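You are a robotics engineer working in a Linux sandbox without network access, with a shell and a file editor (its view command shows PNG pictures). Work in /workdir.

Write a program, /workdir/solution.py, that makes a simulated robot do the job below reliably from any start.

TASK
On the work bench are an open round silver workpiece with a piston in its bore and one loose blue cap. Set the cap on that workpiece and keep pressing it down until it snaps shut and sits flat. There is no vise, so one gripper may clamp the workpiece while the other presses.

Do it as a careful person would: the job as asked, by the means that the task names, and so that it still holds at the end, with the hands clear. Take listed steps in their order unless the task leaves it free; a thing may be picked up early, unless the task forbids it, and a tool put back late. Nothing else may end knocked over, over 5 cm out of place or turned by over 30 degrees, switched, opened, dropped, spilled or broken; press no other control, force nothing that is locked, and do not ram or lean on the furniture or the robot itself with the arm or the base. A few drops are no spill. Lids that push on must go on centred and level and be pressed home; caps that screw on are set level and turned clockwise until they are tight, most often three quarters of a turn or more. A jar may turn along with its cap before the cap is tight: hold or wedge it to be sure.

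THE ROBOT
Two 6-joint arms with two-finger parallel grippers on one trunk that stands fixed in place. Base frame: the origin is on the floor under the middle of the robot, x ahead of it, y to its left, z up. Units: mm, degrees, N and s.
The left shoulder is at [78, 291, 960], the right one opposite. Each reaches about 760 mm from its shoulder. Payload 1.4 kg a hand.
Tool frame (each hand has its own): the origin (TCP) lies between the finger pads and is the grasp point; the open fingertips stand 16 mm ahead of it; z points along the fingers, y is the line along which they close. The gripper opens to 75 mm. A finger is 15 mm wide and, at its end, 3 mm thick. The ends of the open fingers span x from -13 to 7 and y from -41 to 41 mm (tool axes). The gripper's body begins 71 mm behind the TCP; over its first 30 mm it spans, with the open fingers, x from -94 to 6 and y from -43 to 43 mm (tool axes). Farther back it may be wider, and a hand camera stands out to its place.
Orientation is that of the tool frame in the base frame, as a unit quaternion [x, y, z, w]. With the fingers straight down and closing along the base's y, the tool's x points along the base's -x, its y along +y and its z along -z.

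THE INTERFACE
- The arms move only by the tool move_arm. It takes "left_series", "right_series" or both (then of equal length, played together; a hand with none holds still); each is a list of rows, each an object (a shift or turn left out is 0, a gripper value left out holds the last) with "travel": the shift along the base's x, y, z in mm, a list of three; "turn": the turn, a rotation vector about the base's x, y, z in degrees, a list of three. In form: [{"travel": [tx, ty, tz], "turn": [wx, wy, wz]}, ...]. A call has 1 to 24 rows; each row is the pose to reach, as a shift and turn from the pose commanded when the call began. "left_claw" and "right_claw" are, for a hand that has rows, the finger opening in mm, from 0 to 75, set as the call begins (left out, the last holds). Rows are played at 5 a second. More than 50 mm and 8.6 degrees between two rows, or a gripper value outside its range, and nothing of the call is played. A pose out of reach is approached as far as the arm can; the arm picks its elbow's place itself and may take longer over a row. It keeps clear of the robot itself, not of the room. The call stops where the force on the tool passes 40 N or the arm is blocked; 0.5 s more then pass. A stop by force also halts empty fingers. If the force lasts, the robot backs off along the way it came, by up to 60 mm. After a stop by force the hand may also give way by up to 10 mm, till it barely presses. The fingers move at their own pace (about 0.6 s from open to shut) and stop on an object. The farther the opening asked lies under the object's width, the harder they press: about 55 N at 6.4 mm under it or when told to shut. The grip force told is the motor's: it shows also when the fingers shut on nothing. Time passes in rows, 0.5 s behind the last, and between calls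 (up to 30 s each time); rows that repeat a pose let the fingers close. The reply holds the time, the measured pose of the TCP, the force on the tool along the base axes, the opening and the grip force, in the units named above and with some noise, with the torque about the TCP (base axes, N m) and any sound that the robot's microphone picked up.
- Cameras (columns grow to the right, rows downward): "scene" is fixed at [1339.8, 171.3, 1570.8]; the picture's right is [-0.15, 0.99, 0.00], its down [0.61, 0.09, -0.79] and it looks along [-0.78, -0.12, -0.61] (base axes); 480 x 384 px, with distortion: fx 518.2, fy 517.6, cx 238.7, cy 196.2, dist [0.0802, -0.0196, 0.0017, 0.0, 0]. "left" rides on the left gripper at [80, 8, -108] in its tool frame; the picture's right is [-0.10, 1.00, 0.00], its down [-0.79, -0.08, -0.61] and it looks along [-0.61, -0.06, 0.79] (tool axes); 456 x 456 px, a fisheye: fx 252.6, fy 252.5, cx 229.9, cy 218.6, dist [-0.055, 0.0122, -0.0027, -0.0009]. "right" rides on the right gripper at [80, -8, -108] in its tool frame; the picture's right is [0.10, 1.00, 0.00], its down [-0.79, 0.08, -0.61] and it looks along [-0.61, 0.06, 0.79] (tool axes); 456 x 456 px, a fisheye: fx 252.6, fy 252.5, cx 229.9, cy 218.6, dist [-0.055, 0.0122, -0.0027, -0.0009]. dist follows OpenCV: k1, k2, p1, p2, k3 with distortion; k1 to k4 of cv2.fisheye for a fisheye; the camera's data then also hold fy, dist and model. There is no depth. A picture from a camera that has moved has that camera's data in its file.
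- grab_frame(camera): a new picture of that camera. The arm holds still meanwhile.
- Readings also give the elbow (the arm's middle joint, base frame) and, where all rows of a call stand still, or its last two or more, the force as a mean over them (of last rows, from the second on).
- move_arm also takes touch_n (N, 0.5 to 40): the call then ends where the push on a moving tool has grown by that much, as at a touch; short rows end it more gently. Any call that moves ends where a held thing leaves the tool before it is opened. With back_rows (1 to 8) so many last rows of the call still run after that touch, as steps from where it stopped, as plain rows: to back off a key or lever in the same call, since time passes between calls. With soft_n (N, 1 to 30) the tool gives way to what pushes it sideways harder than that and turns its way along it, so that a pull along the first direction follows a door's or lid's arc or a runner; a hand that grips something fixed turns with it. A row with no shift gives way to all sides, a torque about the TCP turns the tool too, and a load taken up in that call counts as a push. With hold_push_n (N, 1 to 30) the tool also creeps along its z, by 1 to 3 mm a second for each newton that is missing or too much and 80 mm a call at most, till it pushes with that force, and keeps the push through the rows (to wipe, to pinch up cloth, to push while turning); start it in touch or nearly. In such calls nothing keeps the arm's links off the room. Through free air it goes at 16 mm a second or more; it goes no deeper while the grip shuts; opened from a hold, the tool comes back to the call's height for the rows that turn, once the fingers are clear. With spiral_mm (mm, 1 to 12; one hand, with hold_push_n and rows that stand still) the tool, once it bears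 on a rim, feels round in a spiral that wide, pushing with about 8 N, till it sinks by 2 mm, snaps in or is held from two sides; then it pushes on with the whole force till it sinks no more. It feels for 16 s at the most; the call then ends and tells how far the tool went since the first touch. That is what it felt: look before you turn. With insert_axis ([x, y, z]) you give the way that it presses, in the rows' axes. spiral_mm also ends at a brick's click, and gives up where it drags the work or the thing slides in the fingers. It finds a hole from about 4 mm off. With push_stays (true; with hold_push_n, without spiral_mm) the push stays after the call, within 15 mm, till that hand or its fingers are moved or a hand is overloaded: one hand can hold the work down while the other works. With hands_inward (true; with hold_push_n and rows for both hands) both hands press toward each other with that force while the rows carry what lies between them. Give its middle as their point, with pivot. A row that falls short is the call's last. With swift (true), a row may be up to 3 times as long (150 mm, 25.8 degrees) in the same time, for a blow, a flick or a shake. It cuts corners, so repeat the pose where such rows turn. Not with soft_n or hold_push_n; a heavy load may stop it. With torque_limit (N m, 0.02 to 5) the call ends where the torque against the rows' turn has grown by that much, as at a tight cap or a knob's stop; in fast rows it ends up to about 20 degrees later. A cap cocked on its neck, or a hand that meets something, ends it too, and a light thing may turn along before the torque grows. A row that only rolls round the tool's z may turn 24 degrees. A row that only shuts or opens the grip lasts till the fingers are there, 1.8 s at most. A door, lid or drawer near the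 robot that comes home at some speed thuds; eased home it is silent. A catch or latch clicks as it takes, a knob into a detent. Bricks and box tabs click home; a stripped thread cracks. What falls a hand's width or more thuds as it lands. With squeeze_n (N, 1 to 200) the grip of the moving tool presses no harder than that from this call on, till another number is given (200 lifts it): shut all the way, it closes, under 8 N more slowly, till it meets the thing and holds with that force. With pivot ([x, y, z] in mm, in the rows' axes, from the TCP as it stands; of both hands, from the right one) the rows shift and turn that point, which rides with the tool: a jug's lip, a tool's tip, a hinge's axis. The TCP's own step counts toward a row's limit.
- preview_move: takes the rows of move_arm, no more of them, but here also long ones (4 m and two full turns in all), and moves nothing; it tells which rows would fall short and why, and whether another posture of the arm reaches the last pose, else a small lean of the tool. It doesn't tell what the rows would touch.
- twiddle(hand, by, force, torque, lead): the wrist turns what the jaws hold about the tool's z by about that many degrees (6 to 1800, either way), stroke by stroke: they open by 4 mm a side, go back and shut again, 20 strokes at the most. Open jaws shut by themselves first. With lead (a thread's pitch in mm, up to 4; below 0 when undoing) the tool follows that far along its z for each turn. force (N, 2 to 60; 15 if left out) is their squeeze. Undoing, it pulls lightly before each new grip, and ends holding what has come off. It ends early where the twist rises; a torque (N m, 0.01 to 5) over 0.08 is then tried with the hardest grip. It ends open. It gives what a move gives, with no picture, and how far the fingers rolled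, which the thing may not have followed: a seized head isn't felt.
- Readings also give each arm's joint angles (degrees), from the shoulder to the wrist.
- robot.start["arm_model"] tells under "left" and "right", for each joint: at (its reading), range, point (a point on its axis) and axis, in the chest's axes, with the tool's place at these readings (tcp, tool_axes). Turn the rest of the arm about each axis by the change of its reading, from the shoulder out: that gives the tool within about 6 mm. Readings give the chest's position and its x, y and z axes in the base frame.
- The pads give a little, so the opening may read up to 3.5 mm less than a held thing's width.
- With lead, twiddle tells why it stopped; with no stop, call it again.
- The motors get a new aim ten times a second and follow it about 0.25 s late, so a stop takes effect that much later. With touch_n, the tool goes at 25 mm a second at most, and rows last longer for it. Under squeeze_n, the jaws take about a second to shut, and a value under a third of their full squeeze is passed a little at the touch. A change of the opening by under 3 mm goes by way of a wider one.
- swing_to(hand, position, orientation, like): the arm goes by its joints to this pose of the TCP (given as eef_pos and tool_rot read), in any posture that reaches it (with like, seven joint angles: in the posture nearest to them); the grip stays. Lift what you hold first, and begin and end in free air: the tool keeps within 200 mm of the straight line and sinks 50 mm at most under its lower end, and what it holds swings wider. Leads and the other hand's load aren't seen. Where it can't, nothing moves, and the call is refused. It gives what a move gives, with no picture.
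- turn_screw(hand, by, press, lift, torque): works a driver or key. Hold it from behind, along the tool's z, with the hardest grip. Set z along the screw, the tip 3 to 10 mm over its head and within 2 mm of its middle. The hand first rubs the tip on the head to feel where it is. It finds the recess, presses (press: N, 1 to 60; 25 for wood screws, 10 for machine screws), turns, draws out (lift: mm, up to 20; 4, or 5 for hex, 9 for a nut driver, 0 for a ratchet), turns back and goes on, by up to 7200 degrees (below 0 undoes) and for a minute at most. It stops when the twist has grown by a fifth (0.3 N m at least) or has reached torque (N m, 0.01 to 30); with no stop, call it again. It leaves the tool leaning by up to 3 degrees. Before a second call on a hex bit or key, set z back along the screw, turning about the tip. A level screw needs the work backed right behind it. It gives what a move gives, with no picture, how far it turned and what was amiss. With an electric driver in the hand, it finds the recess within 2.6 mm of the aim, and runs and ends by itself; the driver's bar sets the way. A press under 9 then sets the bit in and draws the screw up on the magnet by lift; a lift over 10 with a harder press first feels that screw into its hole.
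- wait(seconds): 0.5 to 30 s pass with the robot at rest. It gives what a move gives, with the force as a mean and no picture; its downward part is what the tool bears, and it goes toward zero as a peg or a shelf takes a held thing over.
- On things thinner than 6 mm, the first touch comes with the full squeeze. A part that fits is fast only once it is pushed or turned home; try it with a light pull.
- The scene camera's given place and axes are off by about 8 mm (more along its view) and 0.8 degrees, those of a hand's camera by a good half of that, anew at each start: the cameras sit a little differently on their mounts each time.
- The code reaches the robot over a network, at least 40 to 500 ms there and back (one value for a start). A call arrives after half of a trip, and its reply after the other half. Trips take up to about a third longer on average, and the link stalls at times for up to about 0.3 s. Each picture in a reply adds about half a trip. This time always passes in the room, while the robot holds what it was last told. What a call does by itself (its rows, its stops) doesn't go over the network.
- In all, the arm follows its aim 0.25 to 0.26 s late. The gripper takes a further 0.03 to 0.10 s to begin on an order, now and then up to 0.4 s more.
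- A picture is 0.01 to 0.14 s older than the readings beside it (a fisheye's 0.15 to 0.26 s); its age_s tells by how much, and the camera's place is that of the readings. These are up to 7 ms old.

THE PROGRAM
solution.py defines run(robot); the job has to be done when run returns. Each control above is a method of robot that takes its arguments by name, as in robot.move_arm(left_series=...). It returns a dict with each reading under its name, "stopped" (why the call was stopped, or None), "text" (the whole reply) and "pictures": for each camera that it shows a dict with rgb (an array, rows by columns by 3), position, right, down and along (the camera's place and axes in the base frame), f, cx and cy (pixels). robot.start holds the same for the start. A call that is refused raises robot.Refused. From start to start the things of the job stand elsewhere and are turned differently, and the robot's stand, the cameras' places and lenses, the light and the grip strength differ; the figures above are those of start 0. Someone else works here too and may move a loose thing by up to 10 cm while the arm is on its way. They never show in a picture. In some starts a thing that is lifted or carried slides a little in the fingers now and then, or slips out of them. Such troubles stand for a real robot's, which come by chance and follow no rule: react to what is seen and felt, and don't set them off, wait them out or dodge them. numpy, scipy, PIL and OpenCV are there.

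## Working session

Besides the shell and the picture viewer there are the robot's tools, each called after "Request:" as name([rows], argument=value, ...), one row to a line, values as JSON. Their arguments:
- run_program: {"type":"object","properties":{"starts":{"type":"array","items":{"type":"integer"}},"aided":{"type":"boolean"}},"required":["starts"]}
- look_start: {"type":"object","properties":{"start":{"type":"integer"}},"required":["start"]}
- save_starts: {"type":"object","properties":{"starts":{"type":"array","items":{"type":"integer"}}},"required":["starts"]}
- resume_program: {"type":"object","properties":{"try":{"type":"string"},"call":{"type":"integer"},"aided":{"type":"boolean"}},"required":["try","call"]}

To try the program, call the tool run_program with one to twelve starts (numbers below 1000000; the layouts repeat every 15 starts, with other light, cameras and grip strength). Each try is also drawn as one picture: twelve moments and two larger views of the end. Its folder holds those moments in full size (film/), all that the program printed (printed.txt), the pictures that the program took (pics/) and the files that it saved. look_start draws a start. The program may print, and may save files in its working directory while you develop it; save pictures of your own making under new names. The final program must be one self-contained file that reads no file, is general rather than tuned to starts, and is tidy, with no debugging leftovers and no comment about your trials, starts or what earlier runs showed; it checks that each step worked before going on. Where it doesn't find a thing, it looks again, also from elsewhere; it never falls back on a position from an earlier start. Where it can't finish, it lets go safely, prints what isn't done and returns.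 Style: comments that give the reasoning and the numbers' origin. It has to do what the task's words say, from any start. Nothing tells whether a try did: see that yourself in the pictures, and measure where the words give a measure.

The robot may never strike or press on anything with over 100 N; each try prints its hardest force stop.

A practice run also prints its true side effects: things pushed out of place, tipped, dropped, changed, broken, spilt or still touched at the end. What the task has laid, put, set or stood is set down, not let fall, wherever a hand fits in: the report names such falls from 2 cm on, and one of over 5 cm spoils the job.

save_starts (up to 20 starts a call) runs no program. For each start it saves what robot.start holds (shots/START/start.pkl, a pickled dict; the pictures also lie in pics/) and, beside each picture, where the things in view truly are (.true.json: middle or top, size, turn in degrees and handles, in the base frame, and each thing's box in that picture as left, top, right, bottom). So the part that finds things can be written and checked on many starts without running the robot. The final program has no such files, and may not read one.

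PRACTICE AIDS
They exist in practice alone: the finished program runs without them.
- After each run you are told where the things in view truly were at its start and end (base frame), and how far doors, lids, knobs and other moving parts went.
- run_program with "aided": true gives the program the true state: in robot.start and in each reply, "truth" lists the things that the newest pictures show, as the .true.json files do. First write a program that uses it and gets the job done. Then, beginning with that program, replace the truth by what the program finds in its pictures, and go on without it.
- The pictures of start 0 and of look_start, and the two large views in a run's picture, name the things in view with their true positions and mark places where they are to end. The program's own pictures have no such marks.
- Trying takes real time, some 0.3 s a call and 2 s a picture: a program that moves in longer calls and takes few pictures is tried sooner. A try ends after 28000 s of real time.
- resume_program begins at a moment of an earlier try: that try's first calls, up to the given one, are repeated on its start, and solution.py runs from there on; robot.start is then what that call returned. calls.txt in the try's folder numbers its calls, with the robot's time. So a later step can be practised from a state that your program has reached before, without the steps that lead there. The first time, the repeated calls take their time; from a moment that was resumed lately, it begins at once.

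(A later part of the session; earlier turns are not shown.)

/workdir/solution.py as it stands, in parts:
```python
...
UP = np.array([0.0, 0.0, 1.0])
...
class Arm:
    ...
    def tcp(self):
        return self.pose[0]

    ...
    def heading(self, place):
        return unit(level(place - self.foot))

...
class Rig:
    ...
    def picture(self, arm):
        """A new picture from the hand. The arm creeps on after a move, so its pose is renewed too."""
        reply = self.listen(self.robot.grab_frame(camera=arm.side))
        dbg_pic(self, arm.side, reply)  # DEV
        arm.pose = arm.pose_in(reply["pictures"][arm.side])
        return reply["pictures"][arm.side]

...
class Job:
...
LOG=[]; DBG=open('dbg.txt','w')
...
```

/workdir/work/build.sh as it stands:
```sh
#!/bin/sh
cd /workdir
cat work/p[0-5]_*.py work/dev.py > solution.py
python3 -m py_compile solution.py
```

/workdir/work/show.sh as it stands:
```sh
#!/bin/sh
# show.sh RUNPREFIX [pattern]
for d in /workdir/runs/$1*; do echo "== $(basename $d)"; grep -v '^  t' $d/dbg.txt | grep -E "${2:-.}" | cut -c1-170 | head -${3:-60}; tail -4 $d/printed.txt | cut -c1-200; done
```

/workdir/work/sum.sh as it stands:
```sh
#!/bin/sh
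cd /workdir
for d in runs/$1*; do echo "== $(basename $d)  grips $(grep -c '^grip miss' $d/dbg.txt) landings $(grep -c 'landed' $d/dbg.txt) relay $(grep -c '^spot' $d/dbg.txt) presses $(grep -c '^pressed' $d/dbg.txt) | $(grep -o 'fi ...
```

Request:
run_program(starts=[210,211,214,216,217], aided=true)

```text
start 210: the program ran to its end; ended at 184 s after 111 calls; force stops 0; side effects: none; picture: runs/057_start210/film.png
truly, at the start (base frame, mm): capped workpiece middle [656.0, 100.0, 797.0], turned -90.0 degrees; fitted piston middle [656.0, 100.0, 800.0], turned -170.0 degrees
truly, at the end (base frame, mm): capped workpiece middle [655.0, 100.0, 797.0], turned -90.0 degrees; cap middle [655.0, 100.0, 813.0], turned -76.0 degrees
truly, parts that move: kitchen scale tare button slides from 0 (shut) to 2 (open) mm: -0 at the start, -0 to -0 on the way, -0 at the end
Done: the cap has snapped shut and sits flat.

start 211: the program ran to its end; ended at 212 s after 107 calls; force stops 0; side effects: none; picture: runs/057_start211/film.png
truly, at the start (base frame, mm): capped workpiece middle [700.0, 78.0, 797.0], turned -90.0 degrees
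truly, at the end (base frame, mm): capped workpiece middle [698.0, 80.0, 797.0], turned -90.0 degrees; cap middle [698.0, 80.0, 813.0], turned -73.0 degrees
truly, parts that move: kitchen scale tare button slides from 0 (shut) to 2 (open) mm: -0 at the start, -0 to -0 on the way, -0 at the end
Done: the cap has snapped shut and sits flat.

start 214: the program ran to its end; ended at 174 s after 99 calls; force stops 0; side effects: none; picture: runs/057_start214/film.png
truly, at the start (base frame, mm): capped workpiece middle [556.0, 50.0, 797.0], turned -90.0 degrees; fitted piston middle [556.0, 50.0, 800.0], turned -170.0 degrees; cap middle [610.0, -80.0, 791.0], turned -90.0 degrees
truly, at the end (base frame, mm): capped workpiece middle [554.0, 51.0, 797.0], turned -90.0 degrees; cap middle [554.0, 51.0, 813.0], turned -80.0 degrees; fitted piston middle [554.0, 51.0, 800.0], turned -169.0 degrees
truly, parts that move: kitchen scale tare button slides from 0 (shut) to 2 (open) mm: -0 at the start, -0 to -0 on the way, -0 at the end
Done: the cap has snapped shut and sits flat.

start 216: the program ran to its end; ended at 138 s after 82 calls; force stops 0; side effects: none; picture: runs/057_start216/film.png
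truly, at the start (base frame, mm): capped workpiece middle [566.0, 50.0, 797.0], turned -90.0 degrees; fitted piston middle [566.0, 50.0, 800.0], turned -170.0 degrees; cap middle [610.0, -80.0, 791.0], turned -90.0 degrees
truly, at the end (base frame, mm): capped workpiece middle [564.0, 49.0, 797.0], turned -90.0 degrees; cap middle [564.0, 49.0, 813.0], turned -78.0 degrees; fitted piston middle [564.0, 49.0, 800.0], turned -169.0 degrees
truly, parts that move: kitchen scale tare button slides from 0 (shut) to 2 (open) mm: -0 at the start, -0 to -0 on the way, -0 at the end
Done: the cap has snapped shut and sits flat.

start 217: the program ran to its end; ended at 193 s after 114 calls; force stops 0; side effects: none; picture: runs/057_start217/film.png
truly, at the start (base frame, mm): capped workpiece middle [621.0, 50.0, 797.0], turned -90.0 degrees; fitted piston middle [621.0, 50.0, 800.0], turned -170.0 degrees; cap middle [660.0, -80.0, 791.0], turned -90.0 degrees
truly, at the end (base frame, mm): capped workpiece middle [622.0, 51.0, 797.0], turned -89.0 degrees; cap middle [622.0, 51.0, 813.0], turned -79.0 degrees; fitted piston middle [622.0, 51.0, 800.0], turned -167.0 degrees
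truly, parts that move: left press button slides from 0 (shut) to 4 (open) mm: -0 at the start, -0 to -0 on the way, -0 at the end; kitchen scale tare button slides from 0 (shut) to 2 (open) mm: -0 at the start, -0 to -0 on the way, -0 at the end
Done: the cap has snapped shut and sits flat.
```

```bash
cd /workdir && sh work/sum.sh 057; sh work/show.sh 057_start210 . 70; sh work/show.sh 057_start214 . 70
```

```text
== 057_start210  grips 2 landings 1 relay 1 presses 1 |  [1.8 0.1] 1.00 gap 0.3 1.87 TRUE [ 0.  0. -3.] tilt 0 W [655. 100.]
== 057_start211  grips 3 landings 1 relay 1 presses 2 |  [ 0.2 -0.2] 0.91 gap 0.2 2.51 TRUE [ 0.  0. -3.] tilt 0 W [698.  80.]
!! stopped in row 12 (left hand): the arm was blocked; the commanded pose is now the measured one ['stopped in row 12 (left hand): the arm was blocked
!!  ["left hand out of reach, approached as far as the arm can: row 1 (row 1: the arm can't take that pose from this posture; short by 0.0 mm and 3.0 
== 057_start214  grips 3 landings 1 relay 0 presses 1 |  [0.2 0.8] 1.00 gap 0.0 1.90 TRUE [ 0.  0. -3.] tilt 0 W [554.  51.]
!! stopped in row 11 (right hand): the held thing left the tool; the commanded pose is now the measured one ['stopped in row 11 (right hand): the held
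!! setback stopped in row 11 (right hand): the held thing left the tool; the commanded pose is now the measured one
[pic 8] !! setback the cap is not in the fingers
== 057_start216  grips 3 landings 1 relay 0 presses 1 |  [1.6 1. ] 1.00 gap 0.3 2.30 TRUE [ 0.  0. -3.] tilt 0 W [564.  49.]
== 057_start217  grips 2 landings 1 relay 1 presses 1 |  [0.7 0. ] 1.00 gap -0.2 2.80 TRUE [ 0.  0. -3.] tilt 0 W [622.  51.]
== 057_start210
[pic 0] mount right [ 0.5 -1.6  2.6] 0.98
[pic 1] mount left [ 4.5 -0.9  3.3] 1.00
survey [724.8 -25.9 778.4] [(array([662.9, 104.5, 794.2]), 0.65), (array([653.9,  94.4, 802.9]), 0.67)]
[pic 2] cap [720.7 -25.2 786.9] [ 0.1 -0. ] 1.00 skew [0. 0. 0.] TRUE [  -0.  -140.8  -25. ] tilt 0 W [656. 100.]
work [663.7 109.9 798.3] 0.59 (array([663.8, 110.1, 798.2]), '0.59')
lean least 56.0 wanted 56.5 to place 62.0
[pic 3] cap [717.8 -25.6 794.4] [-0.4 -0.6] 1.00 skew [0. 0. 0.] TRUE [  -0.2 -140.8  -25. ] tilt 0 W [656. 100.]
lean least 54.5 wanted 55.0 to place 61.5
[pic 4] cap [718.2 -25.8 795.5] [-0.  -0.1] 1.00 skew [ 0.2  0.6 -0.3] TRUE [  -0.1 -140.8  -25. ] tilt 0 W [656. 100.]
lean least 54.5 wanted 55.0 to place 61.5
grip miss [ 0.  -0.3  1.2]
sag [ 0.2 -0.3  0.7]
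[pic 5] held [ 1.3  0.1 12.4] [1.1 0.9] 0.81 depth 5.9
spot [646.2  30.1 782.5]
[pic 6] cap [645.5  24.1 792.9] [-0.9  0.7] 0.99 skew [0. 0. 0.] TRUE [ 19.4 -69.3 -25. ] tilt 0 W [656. 100.]
work [658.7  96.7 799.4] 0.72 
lean least 38.5 wanted 43.5 to place 41.0
[pic 7] cap [645.8  25.7 796.4] [1.1 3. ] 0.93 skew [0. 0. 0.] TRUE [ 19.3 -69.4 -25. ] tilt 0 W [656. 100.]
work [665.  100.7 807.2] 0.76 
lean least 38.0 wanted 43.0 to place 42.5
[pic 8] cap [649.2  30.8 796.5] [-0.5  0.2] 0.95 skew [-2.3  0.2  2.2] TRUE [ 18.6 -69.6 -25. ] tilt 0 W [656. 100.]
work [661.5 103.3 809.5] 0.72 
lean least 38.0 wanted 43.0 to place 41.0
grip miss [-0.5  0.2 -0.9]
sag [ 0.7 -0.5  0. ]
[pic 9] held [ 2.4 -0.1  9. ] [1.6 0.7] 0.87 depth 7.5
[pic 10] held [ 1.6 -0.4 10. ] [0.8 0.5] 0.94 depth 7.4
work [665.9 103.5 808. ] 0.69 
[pic 11] held [ 1.7 -0.3  9.6] [-1.7  0.4] 0.93 depth 7.6
work [663.8 101.6 807.2] 0.59
offset [-5.9  1.8 17.7] TRUE [-2.8  2.2 16. ] tilt 2 W [656. 100.]
[pic 12] held [ 1.2 -0.6 11.3] [-1.2  1. ] 0.95 depth 6.8
work [661.6  99.1 809. ] 0.58
offset [-5.9  2.   4.5] TRUE [-5.1  2.5  5. ] tilt 2 W [656. 100.]
[pic 13] held [ 1.2 -0.6 11. ] [0.1 0.9] 0.95 depth 6.9
work [661.5  99.9 809.9] 0.62
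offset [-8.2 -1.5  5.2] TRUE [-7.9 -1.6  6. ] tilt 1 W [656. 100.]
[pic 14] held [ 1.2 -0.6 11. ] [0.1 0.8] 0.94 depth 6.9
work [662.1 101.2 809.8] 0.64
offset [-7.4 -1.1  6. ] TRUE [-7.  -1.3  6. ] tilt 1 W [656. 100.]
[pic 15] held [ 1.2 -0.6 11. ] [0.2 0.7] 0.94 depth 6.9
work [660.3 102.  809.9] 0.66
offset [-6.7 -1.4  6.3] TRUE [-7.  -1.2  6. ] tilt 1 W [656. 100.]
[pic 16] held [ 1.2 -0.6 11.1] [0.5 0.7] 0.95 depth 6.9
work [662.1 102.5 810.4] 0.56
offset [-8.5 -1.3  6. ] TRUE [-9.2 -0.9  6. ] tilt 1 W [656. 100.]
[pic 17] landed [-4.2 -1.5 -1.9] Fz 2.4 TRUE [-3.8 -1.2  1. ] tilt 3 W [656. 100.]
 draw [-4.2 -1.1 -2. ] Fz 2.8 
 draw [-4.3 -0.9 -1.8] Fz 2.9 
 draw [-2.8 -0.4 -2.3] Fz 3.9 
 draw [-1.7 -0.6 -2.3] Fz 4.6 
 draw [-0.8 -0.7 -4. ] Fz 3.4 
[pic 18] drawn [-0.8 -0.7 -4. ] Fz 3.4 TRUE [ 0.  0. -1.] tilt 2 W [655.  99.]
!!  ['heard: snap']
[pic 19] held [ 1.2 -0.5 10.9] [1.1 0. ] 0.95 depth 7.0
pressed 13 True gap 0.3 tilt 1.1 [-2.1 -0.7 -4.6] Fz 2.1 TRUE [ 0.  0. -3.] tilt 0 W [654. 100.]
[pic 20] final [659.6 102.2 818.9] [1.8 0.1] 1.00 gap 0.3 1.87 TRUE [ 0.  0. -3.] tilt 0 W [655. 100.]
Done: the cap has snapped shut and sits flat.
== 057_start214
[pic 0] mount right [ 1.5 -2.8  9.2] 0.94
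[pic 1] mount left [ 2.6 -1.3 -5.4] 0.95
survey [604.8 -83.3 780.2] [(array([541.9,  47.9, 787.4]), 0.78), (array([568.7,  31.4, 766.1]), 0.66)]
[pic 2] cap [611.1 -83.7 785.9] [2.2 1.8] 0.98 skew [0. 0. 0.] TRUE [   2.8 -140.7  -25. ] tilt 0 W [556.  50.]
work [550.9  50.6 789.9] 0.78 
lean least 25.5 wanted 40.0 to place 40.0
[pic 3] cap [616.7 -86.7 788.7] [1.5 2.5] 1.00 skew [0. 0. 0.] TRUE [   3.9 -140.7  -25. ] tilt 0 W [556.  50.]
work [556.3  42.4 801.9] 0.79 
lean least 31.0 wanted 40.0 to place 40.0
[pic 4] cap [616.9 -82.9 789.9] [0.2 0.5] 1.00 skew [-1.4 -2.4  1.2] TRUE [   3.1 -140.7  -25. ] tilt 0 W [556.  50.]
work [555.1  45.  802.8] 0.65 (array([555.1,  45. , 802.9]), '0.65')
lean least 31.5 wanted 40.0 to place 40.0
grip miss [ 0.9  0.6 -1. ]
sag [ 0.7 -0.4 -1.7]
[pic 5] held [ 0.7 -0.2  9.1] [-0.3 -0.2] 0.98 depth 8.7
[pic 6] cap [618.5 -82.5 790.4] [-0.4 -0.8] 1.00 skew [-1.7 -2.7  1.4] TRUE [   3.7 -142.   -25. ] tilt 0 W [556.  50.]
lean least 30.5 wanted 40.0 to place 40.0
grip miss [-0.2 -0.5 -0.5]
sag [0.6 0.  0.3]
[pic 7] held [ 2.6 -0.1 10.6] [0.6 0. ] 0.95 depth 6.4
!! stopped in row 11 (right hand): the held thing left the tool; the commanded pose is now the measured one ['stopped in row 11 (right hand): the held thing left the tool
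!! setback stopped in row 11 (right hand): the held thing left the tool; the commanded pose is now the measured one
[pic 8] !! setback the cap is not in the fingers
[pic 9] cap [567.4  -7.2 789.2] [ 0.6 -0.2] 0.99 skew [-1.2 -2.1  1. ] TRUE [-21.4 -51.1 -25. ] tilt 0 W [556.  50.]
work [567.1  58.2 788.9] 0.71 
lean least 27.5 wanted 41.5 to place 41.5
[pic 10] cap [570.1  -6.9 789.7] [0.5 0.4] 1.00 skew [-1.2 -2.1  1. ] TRUE [-21.3 -51.2 -25. ] tilt 0 W [556.  50.]
work [562.   49.5 801.1] 0.67 
lean least 29.5 wanted 40.5 to place 40.5
[pic 11] cap [571.   -7.  789.9] [-0.2  0.1] 1.00 skew [-1.3 -2.7  1.1] TRUE [-21.3 -51.2 -25. ] tilt 0 W [556.  50.]
work [559.2  46.3 803.2] 0.54 (array([559.1,  46.2, 803.3]), '0.54')
lean least 29.0 wanted 40.0 to place 40.0
grip miss [-0.7 -0.4 -0.8]
sag [-0.8 -0.6 -0.7]
[pic 12] held [-1.5  0.1 11.3] [-0.6 -0.4] 1.00 depth 8.3
[pic 13] held [-1.5  0.  11. ] [0.9 0.1] 0.95 depth 8.6
work [560.5  44.1 803.3] 0.74 
[pic 14] held [-1.3  0.  10.7] [0.3 0.5] 0.98 depth 8.7
work [562.3  47.5 803.3] 0.70
offset [-13.   -3.5  15.1] TRUE [-15.3  -2.8  16. ] tilt 1 W [556.  50.]
[pic 15] held [-1.2  0.  10.6] [0. 0.] 0.99 depth 8.7
work [563.7  48.1 802.7] 0.63
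offset [-9.6  0.6  5. ] TRUE [-11.1   1.6   5. ] tilt 1 W [556.  50.]
[pic 16] landed [-7.6  0.7 -0.5] Fz 3.0 TRUE [-8.9  1.3  1. ] tilt 1 W [556.  50.]
 draw [-7.3 -0.1 -0.5] Fz 3.1 
 draw [-6.6 -0.  -0.4] Fz 2.3 
 draw [-5.9  0.1 -0.5] Fz 3.2 
 draw [-4.8 -0.8 -0.5] Fz 3.4 
 draw [-3.4 -0.2 -0.6] Fz 4.0 
 draw [-2.3 -0.1 -0.7] Fz 3.5 
 draw [ 0.5  0.4 -0.6] Fz 3.6 
!!  ['heard: snap']
 draw [ 1.3 -0.2 -2.9] Fz 2.0 
[pic 17] drawn [ 1.3 -0.2 -2.9] Fz 2.0 TRUE [ 0.  0. -3.] tilt 0 W [555.  51.]
[pic 18] held [-0.9  0.  10.7] [ 0.2 -0.1] 0.98 depth 8.5
pressed 13 True gap -0.2 tilt 0.2 [ 0.2  0.5 -3.4] Fz 2.2 TRUE [ 0.  0. -3.] tilt 0 W [555.  51.]
[pic 19] final [563.5  47.9 813.2] [0.2 0.8] 1.00 gap 0.0 1.90 TRUE [ 0.  0. -3.] tilt 0 W [554.  51.]
Done: the cap has snapped shut and sits flat.
```

```bash
cd /workdir && cat > work/x11.py <<'EOF'

# practice harness: carry with another squeeze, end after a fall and tell how the cap came to lie
FIRM = CARRY
def _recover(self, setback):
    if 'left the tool' not in str(setback) and 'not in the fingers' not in str(setback):
        return _recover0(self, setback)
    at = self.arm.tcp.copy()
    self.rig.robot.wait(seconds=3)
    T = self.rig.robot.grab_frame(camera='scene')['truth']
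    self.rig.picture(self.arm)
    c = [t for t in T + LOG[-1]['truth'] if t['name'] == 'cap']
    B = np.array([self.arm.heading(at), np.cross(UP, self.arm.heading(at)), UP])
    print('FALL t-hand', at, 'cap', (B @ (np.array(c[0]['centre']) - at), c[0]['tilt']) if c else None)
    raise SystemExit
_recover0 = Job.recover
Job.recover = _recover
def _land(self):
    print('NO FALL')
    raise SystemExit
Job.land = _land
Job.withdraw = lambda self: None
_run = run
def run(robot):
    try: _run(robot)
    except SystemExit: pass
EOF
sh work/build.sh; echo "CARRY = 30.0" >> solution.py; cat work/x11.py >> solution.py; tail -45 solution.py | head -20
```

```text
    return L[0] if L else None
def dbg_pic(rig,name,reply):
    import traceback
    LOG.append(dict(tag='/'.join(f.name for f in traceback.extract_stack()[-4:-2]),name=name,pic=reply['pictures'][name],truth=[t for t in reply.get('truth',[]) if t['name'] in('cap','capped workpiece')],
        arms={a.side:dict(camera=a.camera,mount=a.mount,skew=a.skew,opening=a.opening) for a in rig.arms}))
    DBG.write('[pic %d] '%(len(LOG)-1))
def dbg_true(arm,place):
    T=LOG[-1]['truth']; c,w=truth(T,'cap'),truth(T,'capped workpiece'); h=arm.heading(place); B=np.array([h,np.cross(UP,h),UP])
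    if c is None or w is None: return B,'-'
    return B,'TRUE %s tilt %s W %s'%(B@(c-w-UP*19),[t['tilt'] for t in T if t['name']=='cap'][0],w[:2])
def dbg_offset(job,arm):
    B,t=dbg_true(arm,job.work); dbg('offset',B@(arm.tcp+arm.hand@job.held[0]-job.work-UP*13),t)
def dbg_state(job,arm,tag,look=True):
    t=''
    if look and LOG[-1]['truth']:
        if not tag.startswith('pressed'): keep=arm.pose; job.rig.picture(arm); arm.pose=keep
        t=dbg_true(arm,job.work)[1]
    dbg(tag,job.off_work() if job.held else '','Fz',arm.force[2],t)
def dbg_save(): pickle.dump(LOG,open('log.pkl','wb'))
CARRY = 30.0
```

Request:
run_program(starts=[214,55,60,123,124,211,214,55,60,123,124], aided=true)

```text
start 214: the program ran to its end; ended at 43 s after 23 calls; force stops 0; side effects: none; picture: runs/058_start214/film.png
truly, at the start (base frame, mm): capped workpiece middle [556.0, 50.0, 797.0], turned -90.0 degrees; fitted piston middle [556.0, 50.0, 800.0], turned -170.0 degrees; cap middle [610.0, -80.0, 791.0], turned -90.0 degrees
truly, at the end (base frame, mm): capped workpiece middle [556.0, 50.0, 797.0], turned -90.0 degrees; cap middle [607.0, -54.0, 791.0], turned -94.0 degrees; fitted piston middle [556.0, 50.0, 800.0], turned -170.0 degrees; sponge middle [776.0, 20.0, 801.0]; hex key middle [810.0, -160.0, 787.0], turned -70.0 degrees; cross screwdriver middle [886.0, -90.0, 800.0], turned -86.0 degrees; piston middle [812.0, -278.0, 798.0], turned -90.0 degrees; nut middle [794.0, 142.0, 803.0], turned -65.0 degrees; nut middle [824.0, 126.0, 803.0], turned -15.0 degrees; steel parts dish middle [811.0, 150.0, 806.0], turned -90.0 degrees; piston middle [826.0, -314.0, 798.0], turned -90.0 degrees; nut middle [799.0, 178.0, 803.0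], turned -90.0 degrees; piston middle [872.0, -284.0, 798.0], turned -90.0 degrees; piston tray middle [845.0, -330.0, 793.0], turned -90.0 degrees; piston middle [809.0, -370.0, 798.0], turned -90.0 degrees; piston middle [877.0, -345.0, 798.0], turned -90.0 degrees
truly, parts that move: kitchen scale tare button slides from 0 (shut) to 2 (open) mm: -0 at the start, -0 to -0 on the way, -0 at the end
FALL t-hand [606.6 -87.7 830.8] cap (array([ 12.6,  31.3, -39.8]), 0)

start 55: the program ran to its end; ended at 47 s after 23 calls; force stops 0; side effects: none; picture: runs/058_start55/film.png
truly, at the start (base frame, mm): capped workpiece middle [723.0, 0.0, 797.0], turned -90.0 degrees; cap middle [710.0, -130.0, 791.0], turned -90.0 degrees
truly, at the end (base frame, mm): capped workpiece middle [723.0, 0.0, 797.0], turned -90.0 degrees; cap middle [701.0, -121.0, 791.0], turned -90.0 degrees; fitted piston middle [723.0, 0.0, 800.0], turned -170.0 degrees; hex key middle [910.0, -210.0, 787.0], turned -70.0 degrees; sponge middle [943.0, -30.0, 801.0]; piston middle [912.0, -328.0, 798.0], turned -90.0 degrees; piston middle [926.0, -364.0, 798.0], turned -90.0 degrees; piston middle [972.0, -334.0, 798.0], turned -90.0 degrees; piston tray middle [945.0, -380.0, 793.0], turned -90.0 degrees; cross screwdriver middle [1053.0, -140.0, 800.0], turned -86.0 degrees; piston middle [909.0, -420.0, 798.0], turned -90.0 degrees; steel parts dish middle [978.0, 100.0, 806.0], turned -90.0 degrees; piston middle [977.0, -395.0, 798.0], turned -90.0 degrees; piston middle [951.0, -426.0, 798.0], turned -90.0 degrees
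FALL t-hand [ 704.3 -137.4  840.3] cap (array([  0.8,  16.7, -49.3]), 0)

start 60: the program ran to its end; ended at 103 s after 48 calls; force stops 0; side effects: capped silver/cap is still touched; picture: runs/058_start60/film.png
truly, at the start (base frame, mm): capped workpiece middle [656.0, 100.0, 797.0], turned -90.0 degrees
truly, at the end (base frame, mm): capped workpiece middle [656.0, 100.0, 797.0], turned -90.0 degrees; cap middle [649.0, 96.0, 820.0], turned -78.0 degrees; fitted piston middle [656.0, 100.0, 800.0], turned -170.0 degrees; sponge middle [876.0, 70.0, 801.0]; steel parts dish middle [911.0, 200.0, 806.0], turned -90.0 degrees; nut middle [899.0, 228.0, 803.0], turned -90.0 degrees; hex key middle [910.0, -110.0, 787.0], turned -70.0 degrees; cross screwdriver middle [986.0, -40.0, 800.0], turned -86.0 degrees
truly, parts that move: kitchen scale tare button slides from 0 (shut) to 2 (open) mm: -0 at the start, -0 to -0 on the way, -0 at the end
NO FALL

start 123: the program ran to its end; ended at 80 s after 42 calls; force stops 0; side effects: capped silver/cap is still touched; picture: runs/058_start123/film.png
truly, at the start (base frame, mm): capped workpiece middle [573.0, 50.0, 797.0], turned -90.0 degrees; fitted piston middle [573.0, 50.0, 800.0], turned -170.0 degrees; cap middle [610.0, -80.0, 791.0], turned -90.0 degrees
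truly, at the end (base frame, mm): capped workpiece middle [573.0, 50.0, 797.0], turned -90.0 degrees; cap middle [569.0, 48.0, 821.0], turned -77.0 degrees; fitted piston middle [573.0, 50.0, 800.0], turned -170.0 degrees; sponge middle [793.0, 20.0, 801.0]; nut middle [811.0, 142.0, 803.0], turned -65.0 degrees; steel parts dish middle [828.0, 150.0, 806.0], turned -90.0 degrees; nut middle [841.0, 126.0, 803.0], turned -15.0 degrees; nut middle [835.0, 151.0, 803.0], turned -40.0 degrees; hex key middle [810.0, -160.0, 787.0], turned -70.0 degrees; cross screwdriver middle [903.0, -90.0, 800.0], turned -86.0 degrees; piston middle [826.0, -314.0, 798.0], turned -90.0 degrees; kitchen scale tare button middle [777.0, 440.0, 804.0], slid to -0.0 (shut 0.0, open 2.0)
truly, parts that move: kitchen scale tare button slides from 0 (shut) to 2 (open) mm: -0 at the start, -0 to -0 on the way, -0 at the end
NO FALL

start 124: the program ran to its end; ended at 78 s after 44 calls; force stops 0; side effects: capped silver/cap is still touched; picture: runs/058_start124/film.png
truly, at the start (base frame, mm): capped workpiece middle [556.0, 50.0, 797.0], turned -90.0 degrees; cap middle [610.0, -80.0, 791.0], turned -90.0 degrees; fitted piston middle [556.0, 50.0, 800.0], turned -170.0 degrees
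truly, at the end (base frame, mm): capped workpiece middle [556.0, 50.0, 797.0], turned -90.0 degrees; cap middle [548.0, 46.0, 822.0], turned -76.0 degrees; fitted piston middle [556.0, 50.0, 800.0], turned -170.0 degrees; sponge middle [776.0, 20.0, 801.0]; nut middle [794.0, 142.0, 803.0], turned -65.0 degrees; steel parts dish middle [811.0, 150.0, 806.0], turned -90.0 degrees; nut middle [799.0, 178.0, 803.0], turned -90.0 degrees; nut middle [824.0, 126.0, 803.0], turned -15.0 degrees; nut middle [818.0, 151.0, 803.0], turned -40.0 degrees; hex key middle [810.0, -160.0, 787.0], turned -70.0 degrees; cross screwdriver middle [886.0, -90.0, 800.0], turned -86.0 degrees; piston middle [812.0, -278.0, 798.0], turned -90.0 degrees
truly, parts that move: kitchen scale tare button slides from 0 (shut) to 2 (open) mm: -0 at the start, -0 to -0 on the way, -0 at the end
NO FALL

start 211: the program ran to its end; ended at 195 s after 111 calls; force stops 0; side effects: capped silver/cap is still touched; picture: runs/058_start211/film.png
truly, at the start (base frame, mm): capped workpiece middle [700.0, 78.0, 797.0], turned -90.0 degrees
truly, at the end (base frame, mm): capped workpiece middle [700.0, 78.0, 797.0], turned -90.0 degrees; cap middle [690.0, 82.0, 821.0], turned -74.0 degrees; fitted piston middle [700.0, 78.0, 800.0], turned -170.0 degrees; sponge middle [920.0, 48.0, 801.0]; steel parts dish middle [955.0, 178.0, 806.0], turned -90.0 degrees; hex key middle [910.0, -160.0, 787.0], turned -70.0 degrees
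NO FALL
```

```bash
cd /workdir && ls runs | tail -8 && tail -28 solution.py | head -8 && sh work/show.sh 058 'held|!!|grip miss' 12 | cut -c1-140
```

```text
057_start216
057_start217
058_start123
058_start124
058_start211
058_start214
058_start55
058_start60
    dbg(tag,job.off_work() if job.held else '','Fz',arm.force[2],t)
def dbg_save(): pickle.dump(LOG,open('log.pkl','wb'))
CARRY = 30.0

# practice harness: carry with another squeeze, end after a fall and tell how the cap came to lie
FIRM = CARRY
def _recover(self, setback):
    if 'left the tool' not in str(setback) and 'not in the fingers' not in str(setback):
== 058_start123
grip miss [-0.5  0.5 -0.3]
[pic 5] held [ 1.1 -0.1 12.6] [-0.7 -1.1] 0.95 depth 5.7
[pic 6] held [ 0.1 -0.1 13.4] [ 0.8 -1.6] 0.95 depth 5.7
[pic 7] held [ 0.2 -0.2 13.5] [-0.7 -2. ] 0.94 depth 5.6
[pic 8] held [ 0.4 -0.2 13.2] [ 0.8 -1.4] 0.96 depth 5.7
[pic 9] held [ 0.3 -0.2 13.6] [ 0.5 -1.6] 0.94 depth 5.4
NO FALL
== 058_start124
grip miss [0.9 0.4 1.5]
[pic 5] held [ 4.1 -0.  11.2] [-0.1 -0.6] 0.97 depth 4.9
grip miss [0.7 0.2 1. ]
[pic 7] held [ 2.9 -0.  10.6] [ 0.7 -0.4] 0.94 depth 6.2
[pic 8] held [ 1.9  0.  11.5] [ 1.  -0.8] 0.93 depth 6.1
[pic 9] held [ 2.  -0.  11.3] [-1.  -1.5] 0.94 depth 6.1
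[pic 10] held [ 2.1  0.  11.3] [-0.2 -1. ] 0.95 depth 6.1
[pic 11] held [ 2.1 -0.  11.4] [-0.4 -1.3] 0.94 depth 6.0
NO FALL
== 058_start211
grip miss [-1.  -0.3  0.2]
[pic 5] held [ 1.9 -0.  14.6] [-0.2 -0.1] 0.99 depth 4.1
grip miss [ 0.  -0.5  1.3]
[pic 7] held [ 1.4 -0.2 14.1] [-0.1  0.3] 0.93 depth 4.8
grip miss [ 0.5  0.  -0.9]
[pic 9] held [ 4.1 -0.2 11. ] [0.2 1.7] 0.94 depth 4.5
grip miss [-0.4 -0.6 -0.5]
[pic 11] held [ 4.2 -0.4 11.5] [0.4 0.4] 0.94 depth 4.2
grip miss [0.5 0.3 1.5]
[pic 13] held [-0.4 -0.2 12.2] [-0.9  0.5] 0.90 depth 7.4
grip miss [ 0.2 -0.1  0.3]
[pic 17] held [-2.  -0.6 13.3] [-0.1 -0.4] 0.94 depth 7.9
NO FALL
== 058_start214
grip miss [-0.  -0.3 -0.7]
[pic 5] held [ 0.2 -0.1 11.2] [-0.5 -0.6] 0.97 depth 7.4
!! stopped in row 11 (right hand): the held thing left the tool; the commanded pose is now the measured one ['stopped in row 11 (right hand)
FALL t-hand [606.6 -87.7 830.8] cap (array([ 12.6,  31.3, -39.8]), 0)
== 058_start55
grip miss [ 0.2 -0.5  0.7]
[pic 5] held [-0.2  0.4 15.2] [0.1 0.2] 0.99 depth 5.3
!! stopped in row 10 (right hand): the held thing left the tool; the commanded pose is now the measured one ['stopped in row 10 (right hand)
FALL t-hand [ 704.3 -137.4  840.3] cap (array([  0.8,  16.7, -49.3]), 0)
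== 058_start60
grip miss [-0.   0.8  0.2]
[pic 5] held [ 1.6 -0.1 11.1] [2.  1.6] 0.79 depth 6.4
[pic 6] held [ 4.4 -0.2  6.2] [-2.  -1.7] 0.88 depth 6.6
[pic 7] held [ 3.  -0.4  8.5] [-4.4 -4. ] 0.73 depth 6.7
[pic 8] held [ 2.5 -0.2  9.5] [-2.3 -1.8] 0.76 depth 6.5
[pic 9] held [ 2.3 -0.2  9.5] [-3.  -2.6] 0.74 depth 6.7
NO FALL
```

```bash
cd /workdir && sh work/build.sh; echo "CARRY = 9.0" >> solution.py; cat work/x11.py >> solution.py; grep -n "^CARRY" solution.py
```

```text
1292:CARRY = 9.0
```

Request:
run_program(starts=[214,55,60,123,124], aided=true)

```text
start 214: the program ran to its end; ended at 69 s after 38 calls; force stops 0; side effects: capped silver/cap is still touched; picture: runs/059_start214/film.png
truly, at the start (base frame, mm): capped workpiece middle [556.0, 50.0, 797.0], turned -90.0 degrees; fitted piston middle [556.0, 50.0, 800.0], turned -170.0 degrees; cap middle [610.0, -80.0, 791.0], turned -90.0 degrees
truly, at the end (base frame, mm): capped workpiece middle [556.0, 50.0, 797.0], turned -90.0 degrees; cap middle [550.0, 46.0, 821.0], turned -77.0 degrees; fitted piston middle [556.0, 50.0, 800.0], turned -170.0 degrees; sponge middle [776.0, 20.0, 801.0]; nut middle [794.0, 142.0, 803.0], turned -65.0 degrees; steel parts dish middle [811.0, 150.0, 806.0], turned -90.0 degrees; nut middle [799.0, 178.0, 803.0], turned -90.0 degrees; nut middle [824.0, 126.0, 803.0], turned -15.0 degrees; hex key middle [810.0, -160.0, 787.0], turned -70.0 degrees; cross screwdriver middle [886.0, -90.0, 800.0], turned -86.0 degrees
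truly, parts that move: kitchen scale tare button slides from 0 (shut) to 2 (open) mm: -0 at the start, -0 to -0 on the way, -0 at the end
NO FALL

start 55: the program ran to its end; ended at 112 s after 62 calls; force stops 0; side effects: capped silver/cap is still touched; picture: runs/059_start55/film.png
truly, at the start (base frame, mm): capped workpiece middle [723.0, 0.0, 797.0], turned -90.0 degrees; cap middle [710.0, -130.0, 791.0], turned -90.0 degrees
truly, at the end (base frame, mm): capped workpiece middle [723.0, 0.0, 797.0], turned -90.0 degrees; cap middle [716.0, -2.0, 823.0], turned -80.0 degrees; fitted piston middle [723.0, 0.0, 800.0], turned -170.0 degrees; sponge middle [943.0, -30.0, 801.0]; steel parts dish middle [978.0, 100.0, 806.0], turned -90.0 degrees; hex key middle [910.0, -210.0, 787.0], turned -70.0 degrees; cross screwdriver middle [1053.0, -140.0, 800.0], turned -86.0 degrees; piston middle [912.0, -328.0, 798.0], turned -90.0 degrees; piston middle [926.0, -364.0, 798.0], turned -90.0 degrees; piston middle [972.0, -334.0, 798.0], turned -90.0 degrees; piston tray middle [945.0, -380.0, 793.0], turned -90.0 degrees
NO FALL

start 60: the program ran to its end; ended at 96 s after 43 calls; force stops 0; side effects: none; picture: runs/059_start60/film.png
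truly, at the start (base frame, mm): capped workpiece middle [656.0, 100.0, 797.0], turned -90.0 degrees
truly, at the end (base frame, mm): capped workpiece middle [656.0, 100.0, 797.0], turned -90.0 degrees; cap middle [678.0, 46.0, 791.0], turned -82.0 degrees; fitted piston middle [656.0, 100.0, 800.0], turned -170.0 degrees; sponge middle [876.0, 70.0, 801.0]; hex key middle [910.0, -110.0, 787.0], turned -70.0 degrees; steel parts dish middle [911.0, 200.0, 806.0], turned -90.0 degrees; nut middle [899.0, 228.0, 803.0], turned -90.0 degrees; cross screwdriver middle [986.0, -40.0, 800.0], turned -86.0 degrees; piston middle [912.0, -228.0, 798.0], turned -90.0 degrees; piston middle [926.0, -264.0, 798.0], turned -90.0 degrees; piston middle [972.0, -234.0, 798.0], turned -90.0 degrees; piston tray middle [945.0, -280.0, 793.0], turned -90.0 degrees
FALL t-hand [673.   38.1 846.5] cap (array([  8.2,   4.5, -55.5]), 0)

start 123: the program ran to its end; ended at 51 s after 21 calls; force stops 0; side effects: none; picture: runs/059_start123/film.png
truly, at the start (base frame, mm): capped workpiece middle [573.0, 50.0, 797.0], turned -90.0 degrees; fitted piston middle [573.0, 50.0, 800.0], turned -170.0 degrees; cap middle [610.0, -80.0, 791.0], turned -90.0 degrees
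truly, at the end (base frame, mm): capped workpiece middle [573.0, 50.0, 797.0], turned -90.0 degrees; cap middle [604.0, -83.0, 791.0], turned -92.0 degrees; fitted piston middle [573.0, 50.0, 800.0], turned -170.0 degrees; sponge middle [793.0, 20.0, 801.0]; hex key middle [810.0, -160.0, 787.0], turned -70.0 degrees; piston middle [812.0, -278.0, 798.0], turned -90.0 degrees; cross screwdriver middle [903.0, -90.0, 800.0], turned -86.0 degrees; nut middle [811.0, 142.0, 803.0], turned -65.0 degrees; nut middle [841.0, 126.0, 803.0], turned -15.0 degrees; piston middle [826.0, -314.0, 798.0], turned -90.0 degrees; steel parts dish middle [828.0, 150.0, 806.0], turned -90.0 degrees; nut middle [835.0, 151.0, 803.0], turned -40.0 degrees; piston middle [872.0, -284.0, 798.0], turned -90.0 degrees; piston tray middle [845.0, -330.0, 793.0], turned -90.0 degrees; piston middle [809.0, -370.0, 798.0], turned -90.0 degrees; piston middle [877.0, -345.0, 798.0], turned -90.0 degrees
truly, parts that move: kitchen scale tare button slides from 0 (shut) to 2 (open) mm: -0 at the start, -0 to -0 on the way, -0 at the end
FALL t-hand [602.7 -82.2 835.3] cap (array([  0.9,  -1.2, -44.3]), 0)

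start 124: the program ran to its end; ended at 54 s after 26 calls; force stops 0; side effects: none; picture: runs/059_start124/film.png
truly, at the start (base frame, mm): capped workpiece middle [556.0, 50.0, 797.0], turned -90.0 degrees; cap middle [610.0, -80.0, 791.0], turned -90.0 degrees; fitted piston middle [556.0, 50.0, 800.0], turned -170.0 degrees
truly, at the end (base frame, mm): capped workpiece middle [556.0, 50.0, 797.0], turned -90.0 degrees; cap middle [608.0, -71.0, 791.0], turned -86.0 degrees; fitted piston middle [556.0, 50.0, 800.0], turned -170.0 degrees; sponge middle [776.0, 20.0, 801.0]; hex key middle [810.0, -160.0, 787.0], turned -70.0 degrees; cross screwdriver middle [886.0, -90.0, 800.0], turned -86.0 degrees; piston middle [812.0, -278.0, 798.0], turned -90.0 degrees; nut middle [794.0, 142.0, 803.0], turned -65.0 degrees; nut middle [824.0, 126.0, 803.0], turned -15.0 degrees; steel parts dish middle [811.0, 150.0, 806.0], turned -90.0 degrees; nut middle [818.0, 151.0, 803.0], turned -40.0 degrees; piston middle [826.0, -314.0, 798.0], turned -90.0 degrees; nut middle [799.0, 178.0, 803.0], turned -90.0 degrees; piston middle [872.0, -284.0, 798.0], turned -90.0 degrees; piston tray middle [845.0, -330.0, 793.0], turned -90.0 degrees; piston middle [809.0, -370.0, 798.0], turned -90.0 degrees
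truly, parts that move: kitchen scale tare button slides from 0 (shut) to 2 (open) mm: -0 at the start, -0 to -0 on the way, -0 at the end
FALL t-hand [610.3 -85.8 831. ] cap (array([  3.2,  14.6, -40. ]), 0)
```

Request:
run_program(starts=[214,55,60,123,124], aided=true)

```text
start 214: the program ran to its end; ended at 80 s after 44 calls; force stops 0; side effects: capped silver/cap is still touched; picture: runs/060_start214/film.png
truly, at the start (base frame, mm): capped workpiece middle [556.0, 50.0, 797.0], turned -90.0 degrees; fitted piston middle [556.0, 50.0, 800.0], turned -170.0 degrees; cap middle [610.0, -80.0, 791.0], turned -90.0 degrees
truly, at the end (base frame, mm): capped workpiece middle [556.0, 50.0, 797.0], turned -90.0 degrees; cap middle [550.0, 48.0, 821.0], turned -80.0 degrees; fitted piston middle [556.0, 50.0, 800.0], turned -170.0 degrees; sponge middle [776.0, 20.0, 801.0]; nut middle [794.0, 142.0, 803.0], turned -65.0 degrees; steel parts dish middle [811.0, 150.0, 806.0], turned -90.0 degrees; nut middle [799.0, 178.0, 803.0], turned -90.0 degrees; nut middle [824.0, 126.0, 803.0], turned -15.0 degrees; hex key middle [810.0, -160.0, 787.0], turned -70.0 degrees; cross screwdriver middle [886.0, -90.0, 800.0], turned -86.0 degrees; kitchen scale tare button middle [760.0, 440.0, 804.0], slid to -0.0 (shut 0.0, open 2.0)
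truly, parts that move: kitchen scale tare button slides from 0 (shut) to 2 (open) mm: -0 at the start, -0 to -0 on the way, -0 at the end
NO FALL

start 55: the program ran to its end; ended at 158 s after 98 calls; force stops 0; side effects: capped silver/cap is still touched; picture: runs/060_start55/film.png
truly, at the start (base frame, mm): capped workpiece middle [723.0, 0.0, 797.0], turned -90.0 degrees; cap middle [710.0, -130.0, 791.0], turned -90.0 degrees
truly, at the end (base frame, mm): capped workpiece middle [723.0, 0.0, 797.0], turned -90.0 degrees; cap middle [717.0, -2.0, 821.0], turned -78.0 degrees; fitted piston middle [723.0, 0.0, 800.0], turned -170.0 degrees; sponge middle [943.0, -30.0, 801.0]; steel parts dish middle [978.0, 100.0, 806.0], turned -90.0 degrees; hex key middle [910.0, -210.0, 787.0], turned -70.0 degrees; cross screwdriver middle [1053.0, -140.0, 800.0], turned -86.0 degrees; piston middle [912.0, -328.0, 798.0], turned -90.0 degrees; piston middle [926.0, -364.0, 798.0], turned -90.0 degrees; piston middle [972.0, -334.0, 798.0], turned -90.0 degrees; piston tray middle [945.0, -380.0, 793.0], turned -90.0 degrees
NO FALL

start 60: the program ran to its end; ended at 221 s after 108 calls; force stops 0; side effects: capped silver/cap is still touched; picture: runs/060_start60/film.png
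truly, at the start (base frame, mm): capped workpiece middle [656.0, 100.0, 797.0], turned -90.0 degrees
truly, at the end (base frame, mm): capped workpiece middle [657.0, 103.0, 797.0], turned -90.0 degrees; cap middle [648.0, 107.0, 820.0], turned -77.0 degrees; fitted piston middle [657.0, 102.0, 800.0], turned -170.0 degrees; sponge middle [876.0, 70.0, 801.0]; steel parts dish middle [911.0, 200.0, 806.0], turned -90.0 degrees; hex key middle [910.0, -110.0, 787.0], turned -70.0 degrees; cross screwdriver middle [986.0, -40.0, 800.0], turned -86.0 degrees; kitchen scale tare button middle [860.0, 490.0, 804.0], slid to -0.0 (shut 0.0, open 2.0)
truly, parts that move: kitchen scale tare button slides from 0 (shut) to 2 (open) mm: -0 at the start, -0 to -0 on the way, -0 at the end
NO FALL

start 123: the program ran to its end; ended at 57 s after 27 calls; force stops 0; side effects: none; picture: runs/060_start123/film.png
truly, at the start (base frame, mm): capped workpiece middle [573.0, 50.0, 797.0], turned -90.0 degrees; fitted piston middle [573.0, 50.0, 800.0], turned -170.0 degrees; cap middle [610.0, -80.0, 791.0], turned -90.0 degrees
truly, at the end (base frame, mm): capped workpiece middle [573.0, 50.0, 797.0], turned -90.0 degrees; cap middle [601.0, -69.0, 791.0], turned -91.0 degrees; fitted piston middle [573.0, 50.0, 800.0], turned -170.0 degrees; sponge middle [793.0, 20.0, 801.0]; hex key middle [810.0, -160.0, 787.0], turned -70.0 degrees; piston middle [812.0, -278.0, 798.0], turned -90.0 degrees; cross screwdriver middle [903.0, -90.0, 800.0], turned -86.0 degrees; nut middle [811.0, 142.0, 803.0], turned -65.0 degrees; nut middle [841.0, 126.0, 803.0], turned -15.0 degrees; piston middle [826.0, -314.0, 798.0], turned -90.0 degrees; steel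 parts dish middle [828.0, 150.0, 806.0], turned -90.0 degrees; nut middle [835.0, 151.0, 803.0], turned -40.0 degrees; piston middle [872.0, -284.0, 798.0], turned -90.0 degrees; piston tray middle [845.0, -330.0, 793.0], turned -90.0 degrees; piston middle [809.0, -370.0, 798.0], turned -90.0 degrees; piston middle [877.0, -345.0, 798.0], turned -90.0 degrees
truly, parts that move: kitchen scale tare button slides from 0 (shut) to 2 (open) mm: -0 at the start, -0 to -0 on the way, -0 at the end
FALL t-hand [603.1 -81.4 836.6] cap (array([  2.7,  12.3, -45.6]), 0)

start 124: the program ran to its end; ended at 88 s after 50 calls; force stops 0; side effects: capped silver/cap is still touched; picture: runs/060_start124/film.png
truly, at the start (base frame, mm): capped workpiece middle [556.0, 50.0, 797.0], turned -90.0 degrees; cap middle [610.0, -80.0, 791.0], turned -90.0 degrees; fitted piston middle [556.0, 50.0, 800.0], turned -170.0 degrees
truly, at the end (base frame, mm): capped workpiece middle [556.0, 50.0, 797.0], turned -90.0 degrees; cap middle [547.0, 45.0, 823.0], turned -77.0 degrees; fitted piston middle [556.0, 50.0, 800.0], turned -170.0 degrees; sponge middle [776.0, 20.0, 801.0]; nut middle [794.0, 142.0, 803.0], turned -65.0 degrees; steel parts dish middle [811.0, 150.0, 806.0], turned -90.0 degrees; nut middle [799.0, 178.0, 803.0], turned -90.0 degrees; nut middle [824.0, 126.0, 803.0], turned -15.0 degrees; nut middle [818.0, 151.0, 803.0], turned -40.0 degrees; hex key middle [810.0, -160.0, 787.0], turned -70.0 degrees; cross screwdriver middle [886.0, -90.0, 800.0], turned -86.0 degrees; piston middle [812.0, -278.0, 798.0], turned -90.0 degrees
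truly, parts that move: kitchen scale tare button slides from 0 (shut) to 2 (open) mm: -0 at the start, -0 to -0 on the way, -0 at the end
NO FALL
```

```bash
cd /workdir && sh work/show.sh 059 'held|!!|grip miss|sag' 14 | cut -c1-120; ls runs/056_start210/pics | grep png; cat runs/056_start210/pics/002_right.json; head -60 runs/056_start210/calls.txt | tr '\n' ';'; cat work/mont.py | head -30
```

```text
== 059_start123
grip miss [-0.8 -0.6  0.4]
sag [-2.7 -1.3  0.7]
[pic 5] held [-0.8  0.  14.4] [-0.8 -0.3] 0.99 depth 5.4
!! stopped in row 10 (right hand): the held thing left the tool; the commanded pose is now the measured one ['stopped in
FALL t-hand [602.7 -82.2 835.3] cap (array([  0.9,  -1.2, -44.3]), 0)
== 059_start124
grip miss [0.2 0.2 0.3]
sag [ 0.6 -0.3  0.5]
[pic 5] held [ 2.  -0.  10.2] [ 0.5 -0.5] 0.97 depth 7.0
!! stopped in row 12 (right hand): the held thing left the tool; the commanded pose is now the measured one ['stopped in
FALL t-hand [610.3 -85.8 831. ] cap (array([  3.2,  14.6, -40. ]), 0)
== 059_start214
grip miss [-0.9 -0.9 -0.8]
sag [-0.8 -1.3 -0.1]
[pic 5] held [ 0.3  0.  11.4] [-0.2 -0.2] 0.98 depth 7.2
[pic 6] held [-0.2 -0.1 11.7] [ 0.2 -0.1] 0.94 depth 7.2
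[pic 7] held [ 0.  -0.1 11.3] [-1.4 -0.4] 0.98 depth 7.4
[pic 8] held [-0.1 -0.2 11.6] [-2.  -1.2] 0.97 depth 7.2
[pic 9] held [ 0.  -0.1 11.5] [-2.  -0.9] 0.96 depth 7.3
NO FALL
== 059_start55
grip miss [-1.1 -0.3 -1.2]
sag [-1.1 -0.3 -1.2]
[pic 5] held [-2.3  0.3 14.5] [-0.8  1.1] 0.86 depth 7.4
[pic 6] held [ 0.8 -0.   9.8] [-5.1 -1.7] 0.86 depth 8.0
[pic 7] held [ 1.  -0.1  9.5] [-3.8 -2.5] 0.81 depth 7.8
[pic 8] held [ 1.  -0.2  9.6] [-5.2 -3.1] 0.81 depth 7.8
[pic 9] held [0.8 0.1 9.8] [-5.5 -3.2] 0.79 depth 7.9
[pic 10] held [1.3 0.1 9.1] [-5.6 -3.6] 0.80 depth 7.9
[pic 11] held [1.3 0.1 9.1] [-5.9 -3.4] 0.84 depth 7.9
NO FALL
== 059_start60
grip miss [-1.2 -0.1  1.5]
sag [-0.2  0.4  4.6]
[pic 5] held [ 2.3  0.  14.3] [0.7 0.3] 0.85 depth 4.0
grip miss [0.6 0.3 0.6]
sag [-0.1  0.2  0.6]
[pic 7] held [ 0.7 -0.1 12. ] [0.5 0.8] 0.78 depth 6.6
!! stopped in row 17 (right hand): the held thing left the tool; the commanded pose is now the measured one ['stopped in
FALL t-hand [673.   38.1 846.5] cap (array([  8.2,   4.5, -55.5]), 0)
000_left.png
000_right.png
000_scene.png
002_right.png
003_left.png
007_right.png
011_right.png
015_right.png
024_right.png
055_left.png
059_left.png
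064_left.png
069_left.png
087_left.png
090_left.png
095_left.png
103_left.png
114_left.png
121_left.png
125_left.png
138_left.png
142_left.png
{"position": [422.0, -186.0, 1039.9], "right": [-0.3965, 0.9173, -0.0367], "down": [0.4533, 0.2305, 0.861], "along": [0.7982, 0.3248, -0.5073], "f": 252.6, "cx": 229.9, "cy": 218.6, "fy": 252.5, "dist": [-0.055, 0.0122, -0.0027, -0.0009], "model": "fisheye", "age_s": 0.215}1 3.4 s move_arm;2 3.4 s grab_frame;3 3.8 s grab_frame;4 13.9 s move_arm;5 16.7 s move_arm;6 16.7 s grab_frame;7 22.8 s move_arm;8 24.1 s move_arm;9 24.2 s grab_frame;10 27.1 s move_arm;11 28.6 s move_arm;12 28.7 s grab_frame;13 30.3 s move_arm;14 31.7 s move_arm;15 33.0 s move_arm;16 34.2 s move_arm;17 35.6 s move_arm;18 37.0 s move_arm;19 39.1 s move_arm;20 39.2 s grab_frame;21 42.6 s move_arm;22 44.2 s move_arm;23 49.3 s move_arm;24 51.9 s move_arm;25 53.4 s move_arm;26 55.0 s move_arm;27 56.6 s move_arm;28 58.1 s move_arm;29 59.7 s move_arm;30 61.2 s move_arm;31 62.8 s move_arm;32 64.4 s move_arm;33 65.7 s move_arm;34 67.1 s move_arm;35 68.5 s move_arm;36 69.8 s move_arm;37 71.2 s move_arm;38 73.2 s move_arm;39 74.9 s move_arm;40 78.5 s move_arm;41 82.6 s move_arm;42 86.2 s move_arm;43 86.3 s grab_frame;44 90.8 s move_arm;45 92.2 s move_arm;46 92.3 s grab_frame;47 94.7 s move_arm;48 97.9 s move_arm;49 101.6 s move_arm;50 101.7 s grab_frame;51 105.1 s move_arm;52 106.7 s move_arm;53 108.0 s move_arm;54 108.1 s grab_frame;55 109.9 s move_arm;56 111.0 s move_arm;57 112.6 s move_arm;58 114.2 s move_arm;59 115.5 s move_arm;60 116.9 s move_arm;import sys,glob
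from PIL import Image, ImageDraw
import numpy as np
def mont(files,out='work/a.png',cols=3,size=500,box=(128,90,328,290)):
    W=Image.new('RGB',(size*cols,size*((len(files)+cols-1)//cols)))
    for k,n in enumerate(files):
        im=Image.open(n).convert('RGB')
        if im.size[0]==456: im=(im.crop(box) if box else im).rotate(180)
        else: im=im.crop((120,144,360,384)) if box else im
        im=Image.fromarray((255*(np.array(im)/255.)**.7).astype(np.uint8)).resize((size,size),Image.BICUBIC)
        ImageDraw.Draw(im).text((3,3),n.replace('runs/','').replace('pics/',''),fill='yellow')
        W.paste(im,((k%cols)*size,(k//cols)*size))
    W.save(out)
if __name__=='__main__':
    d=glob.glob('runs/'+sys.argv[1]+'*')[0]
    mont([glob.glob(f'{d}/pics/{int(n):03d}_*.png')[0] for n in sys.argv[2:]])
```

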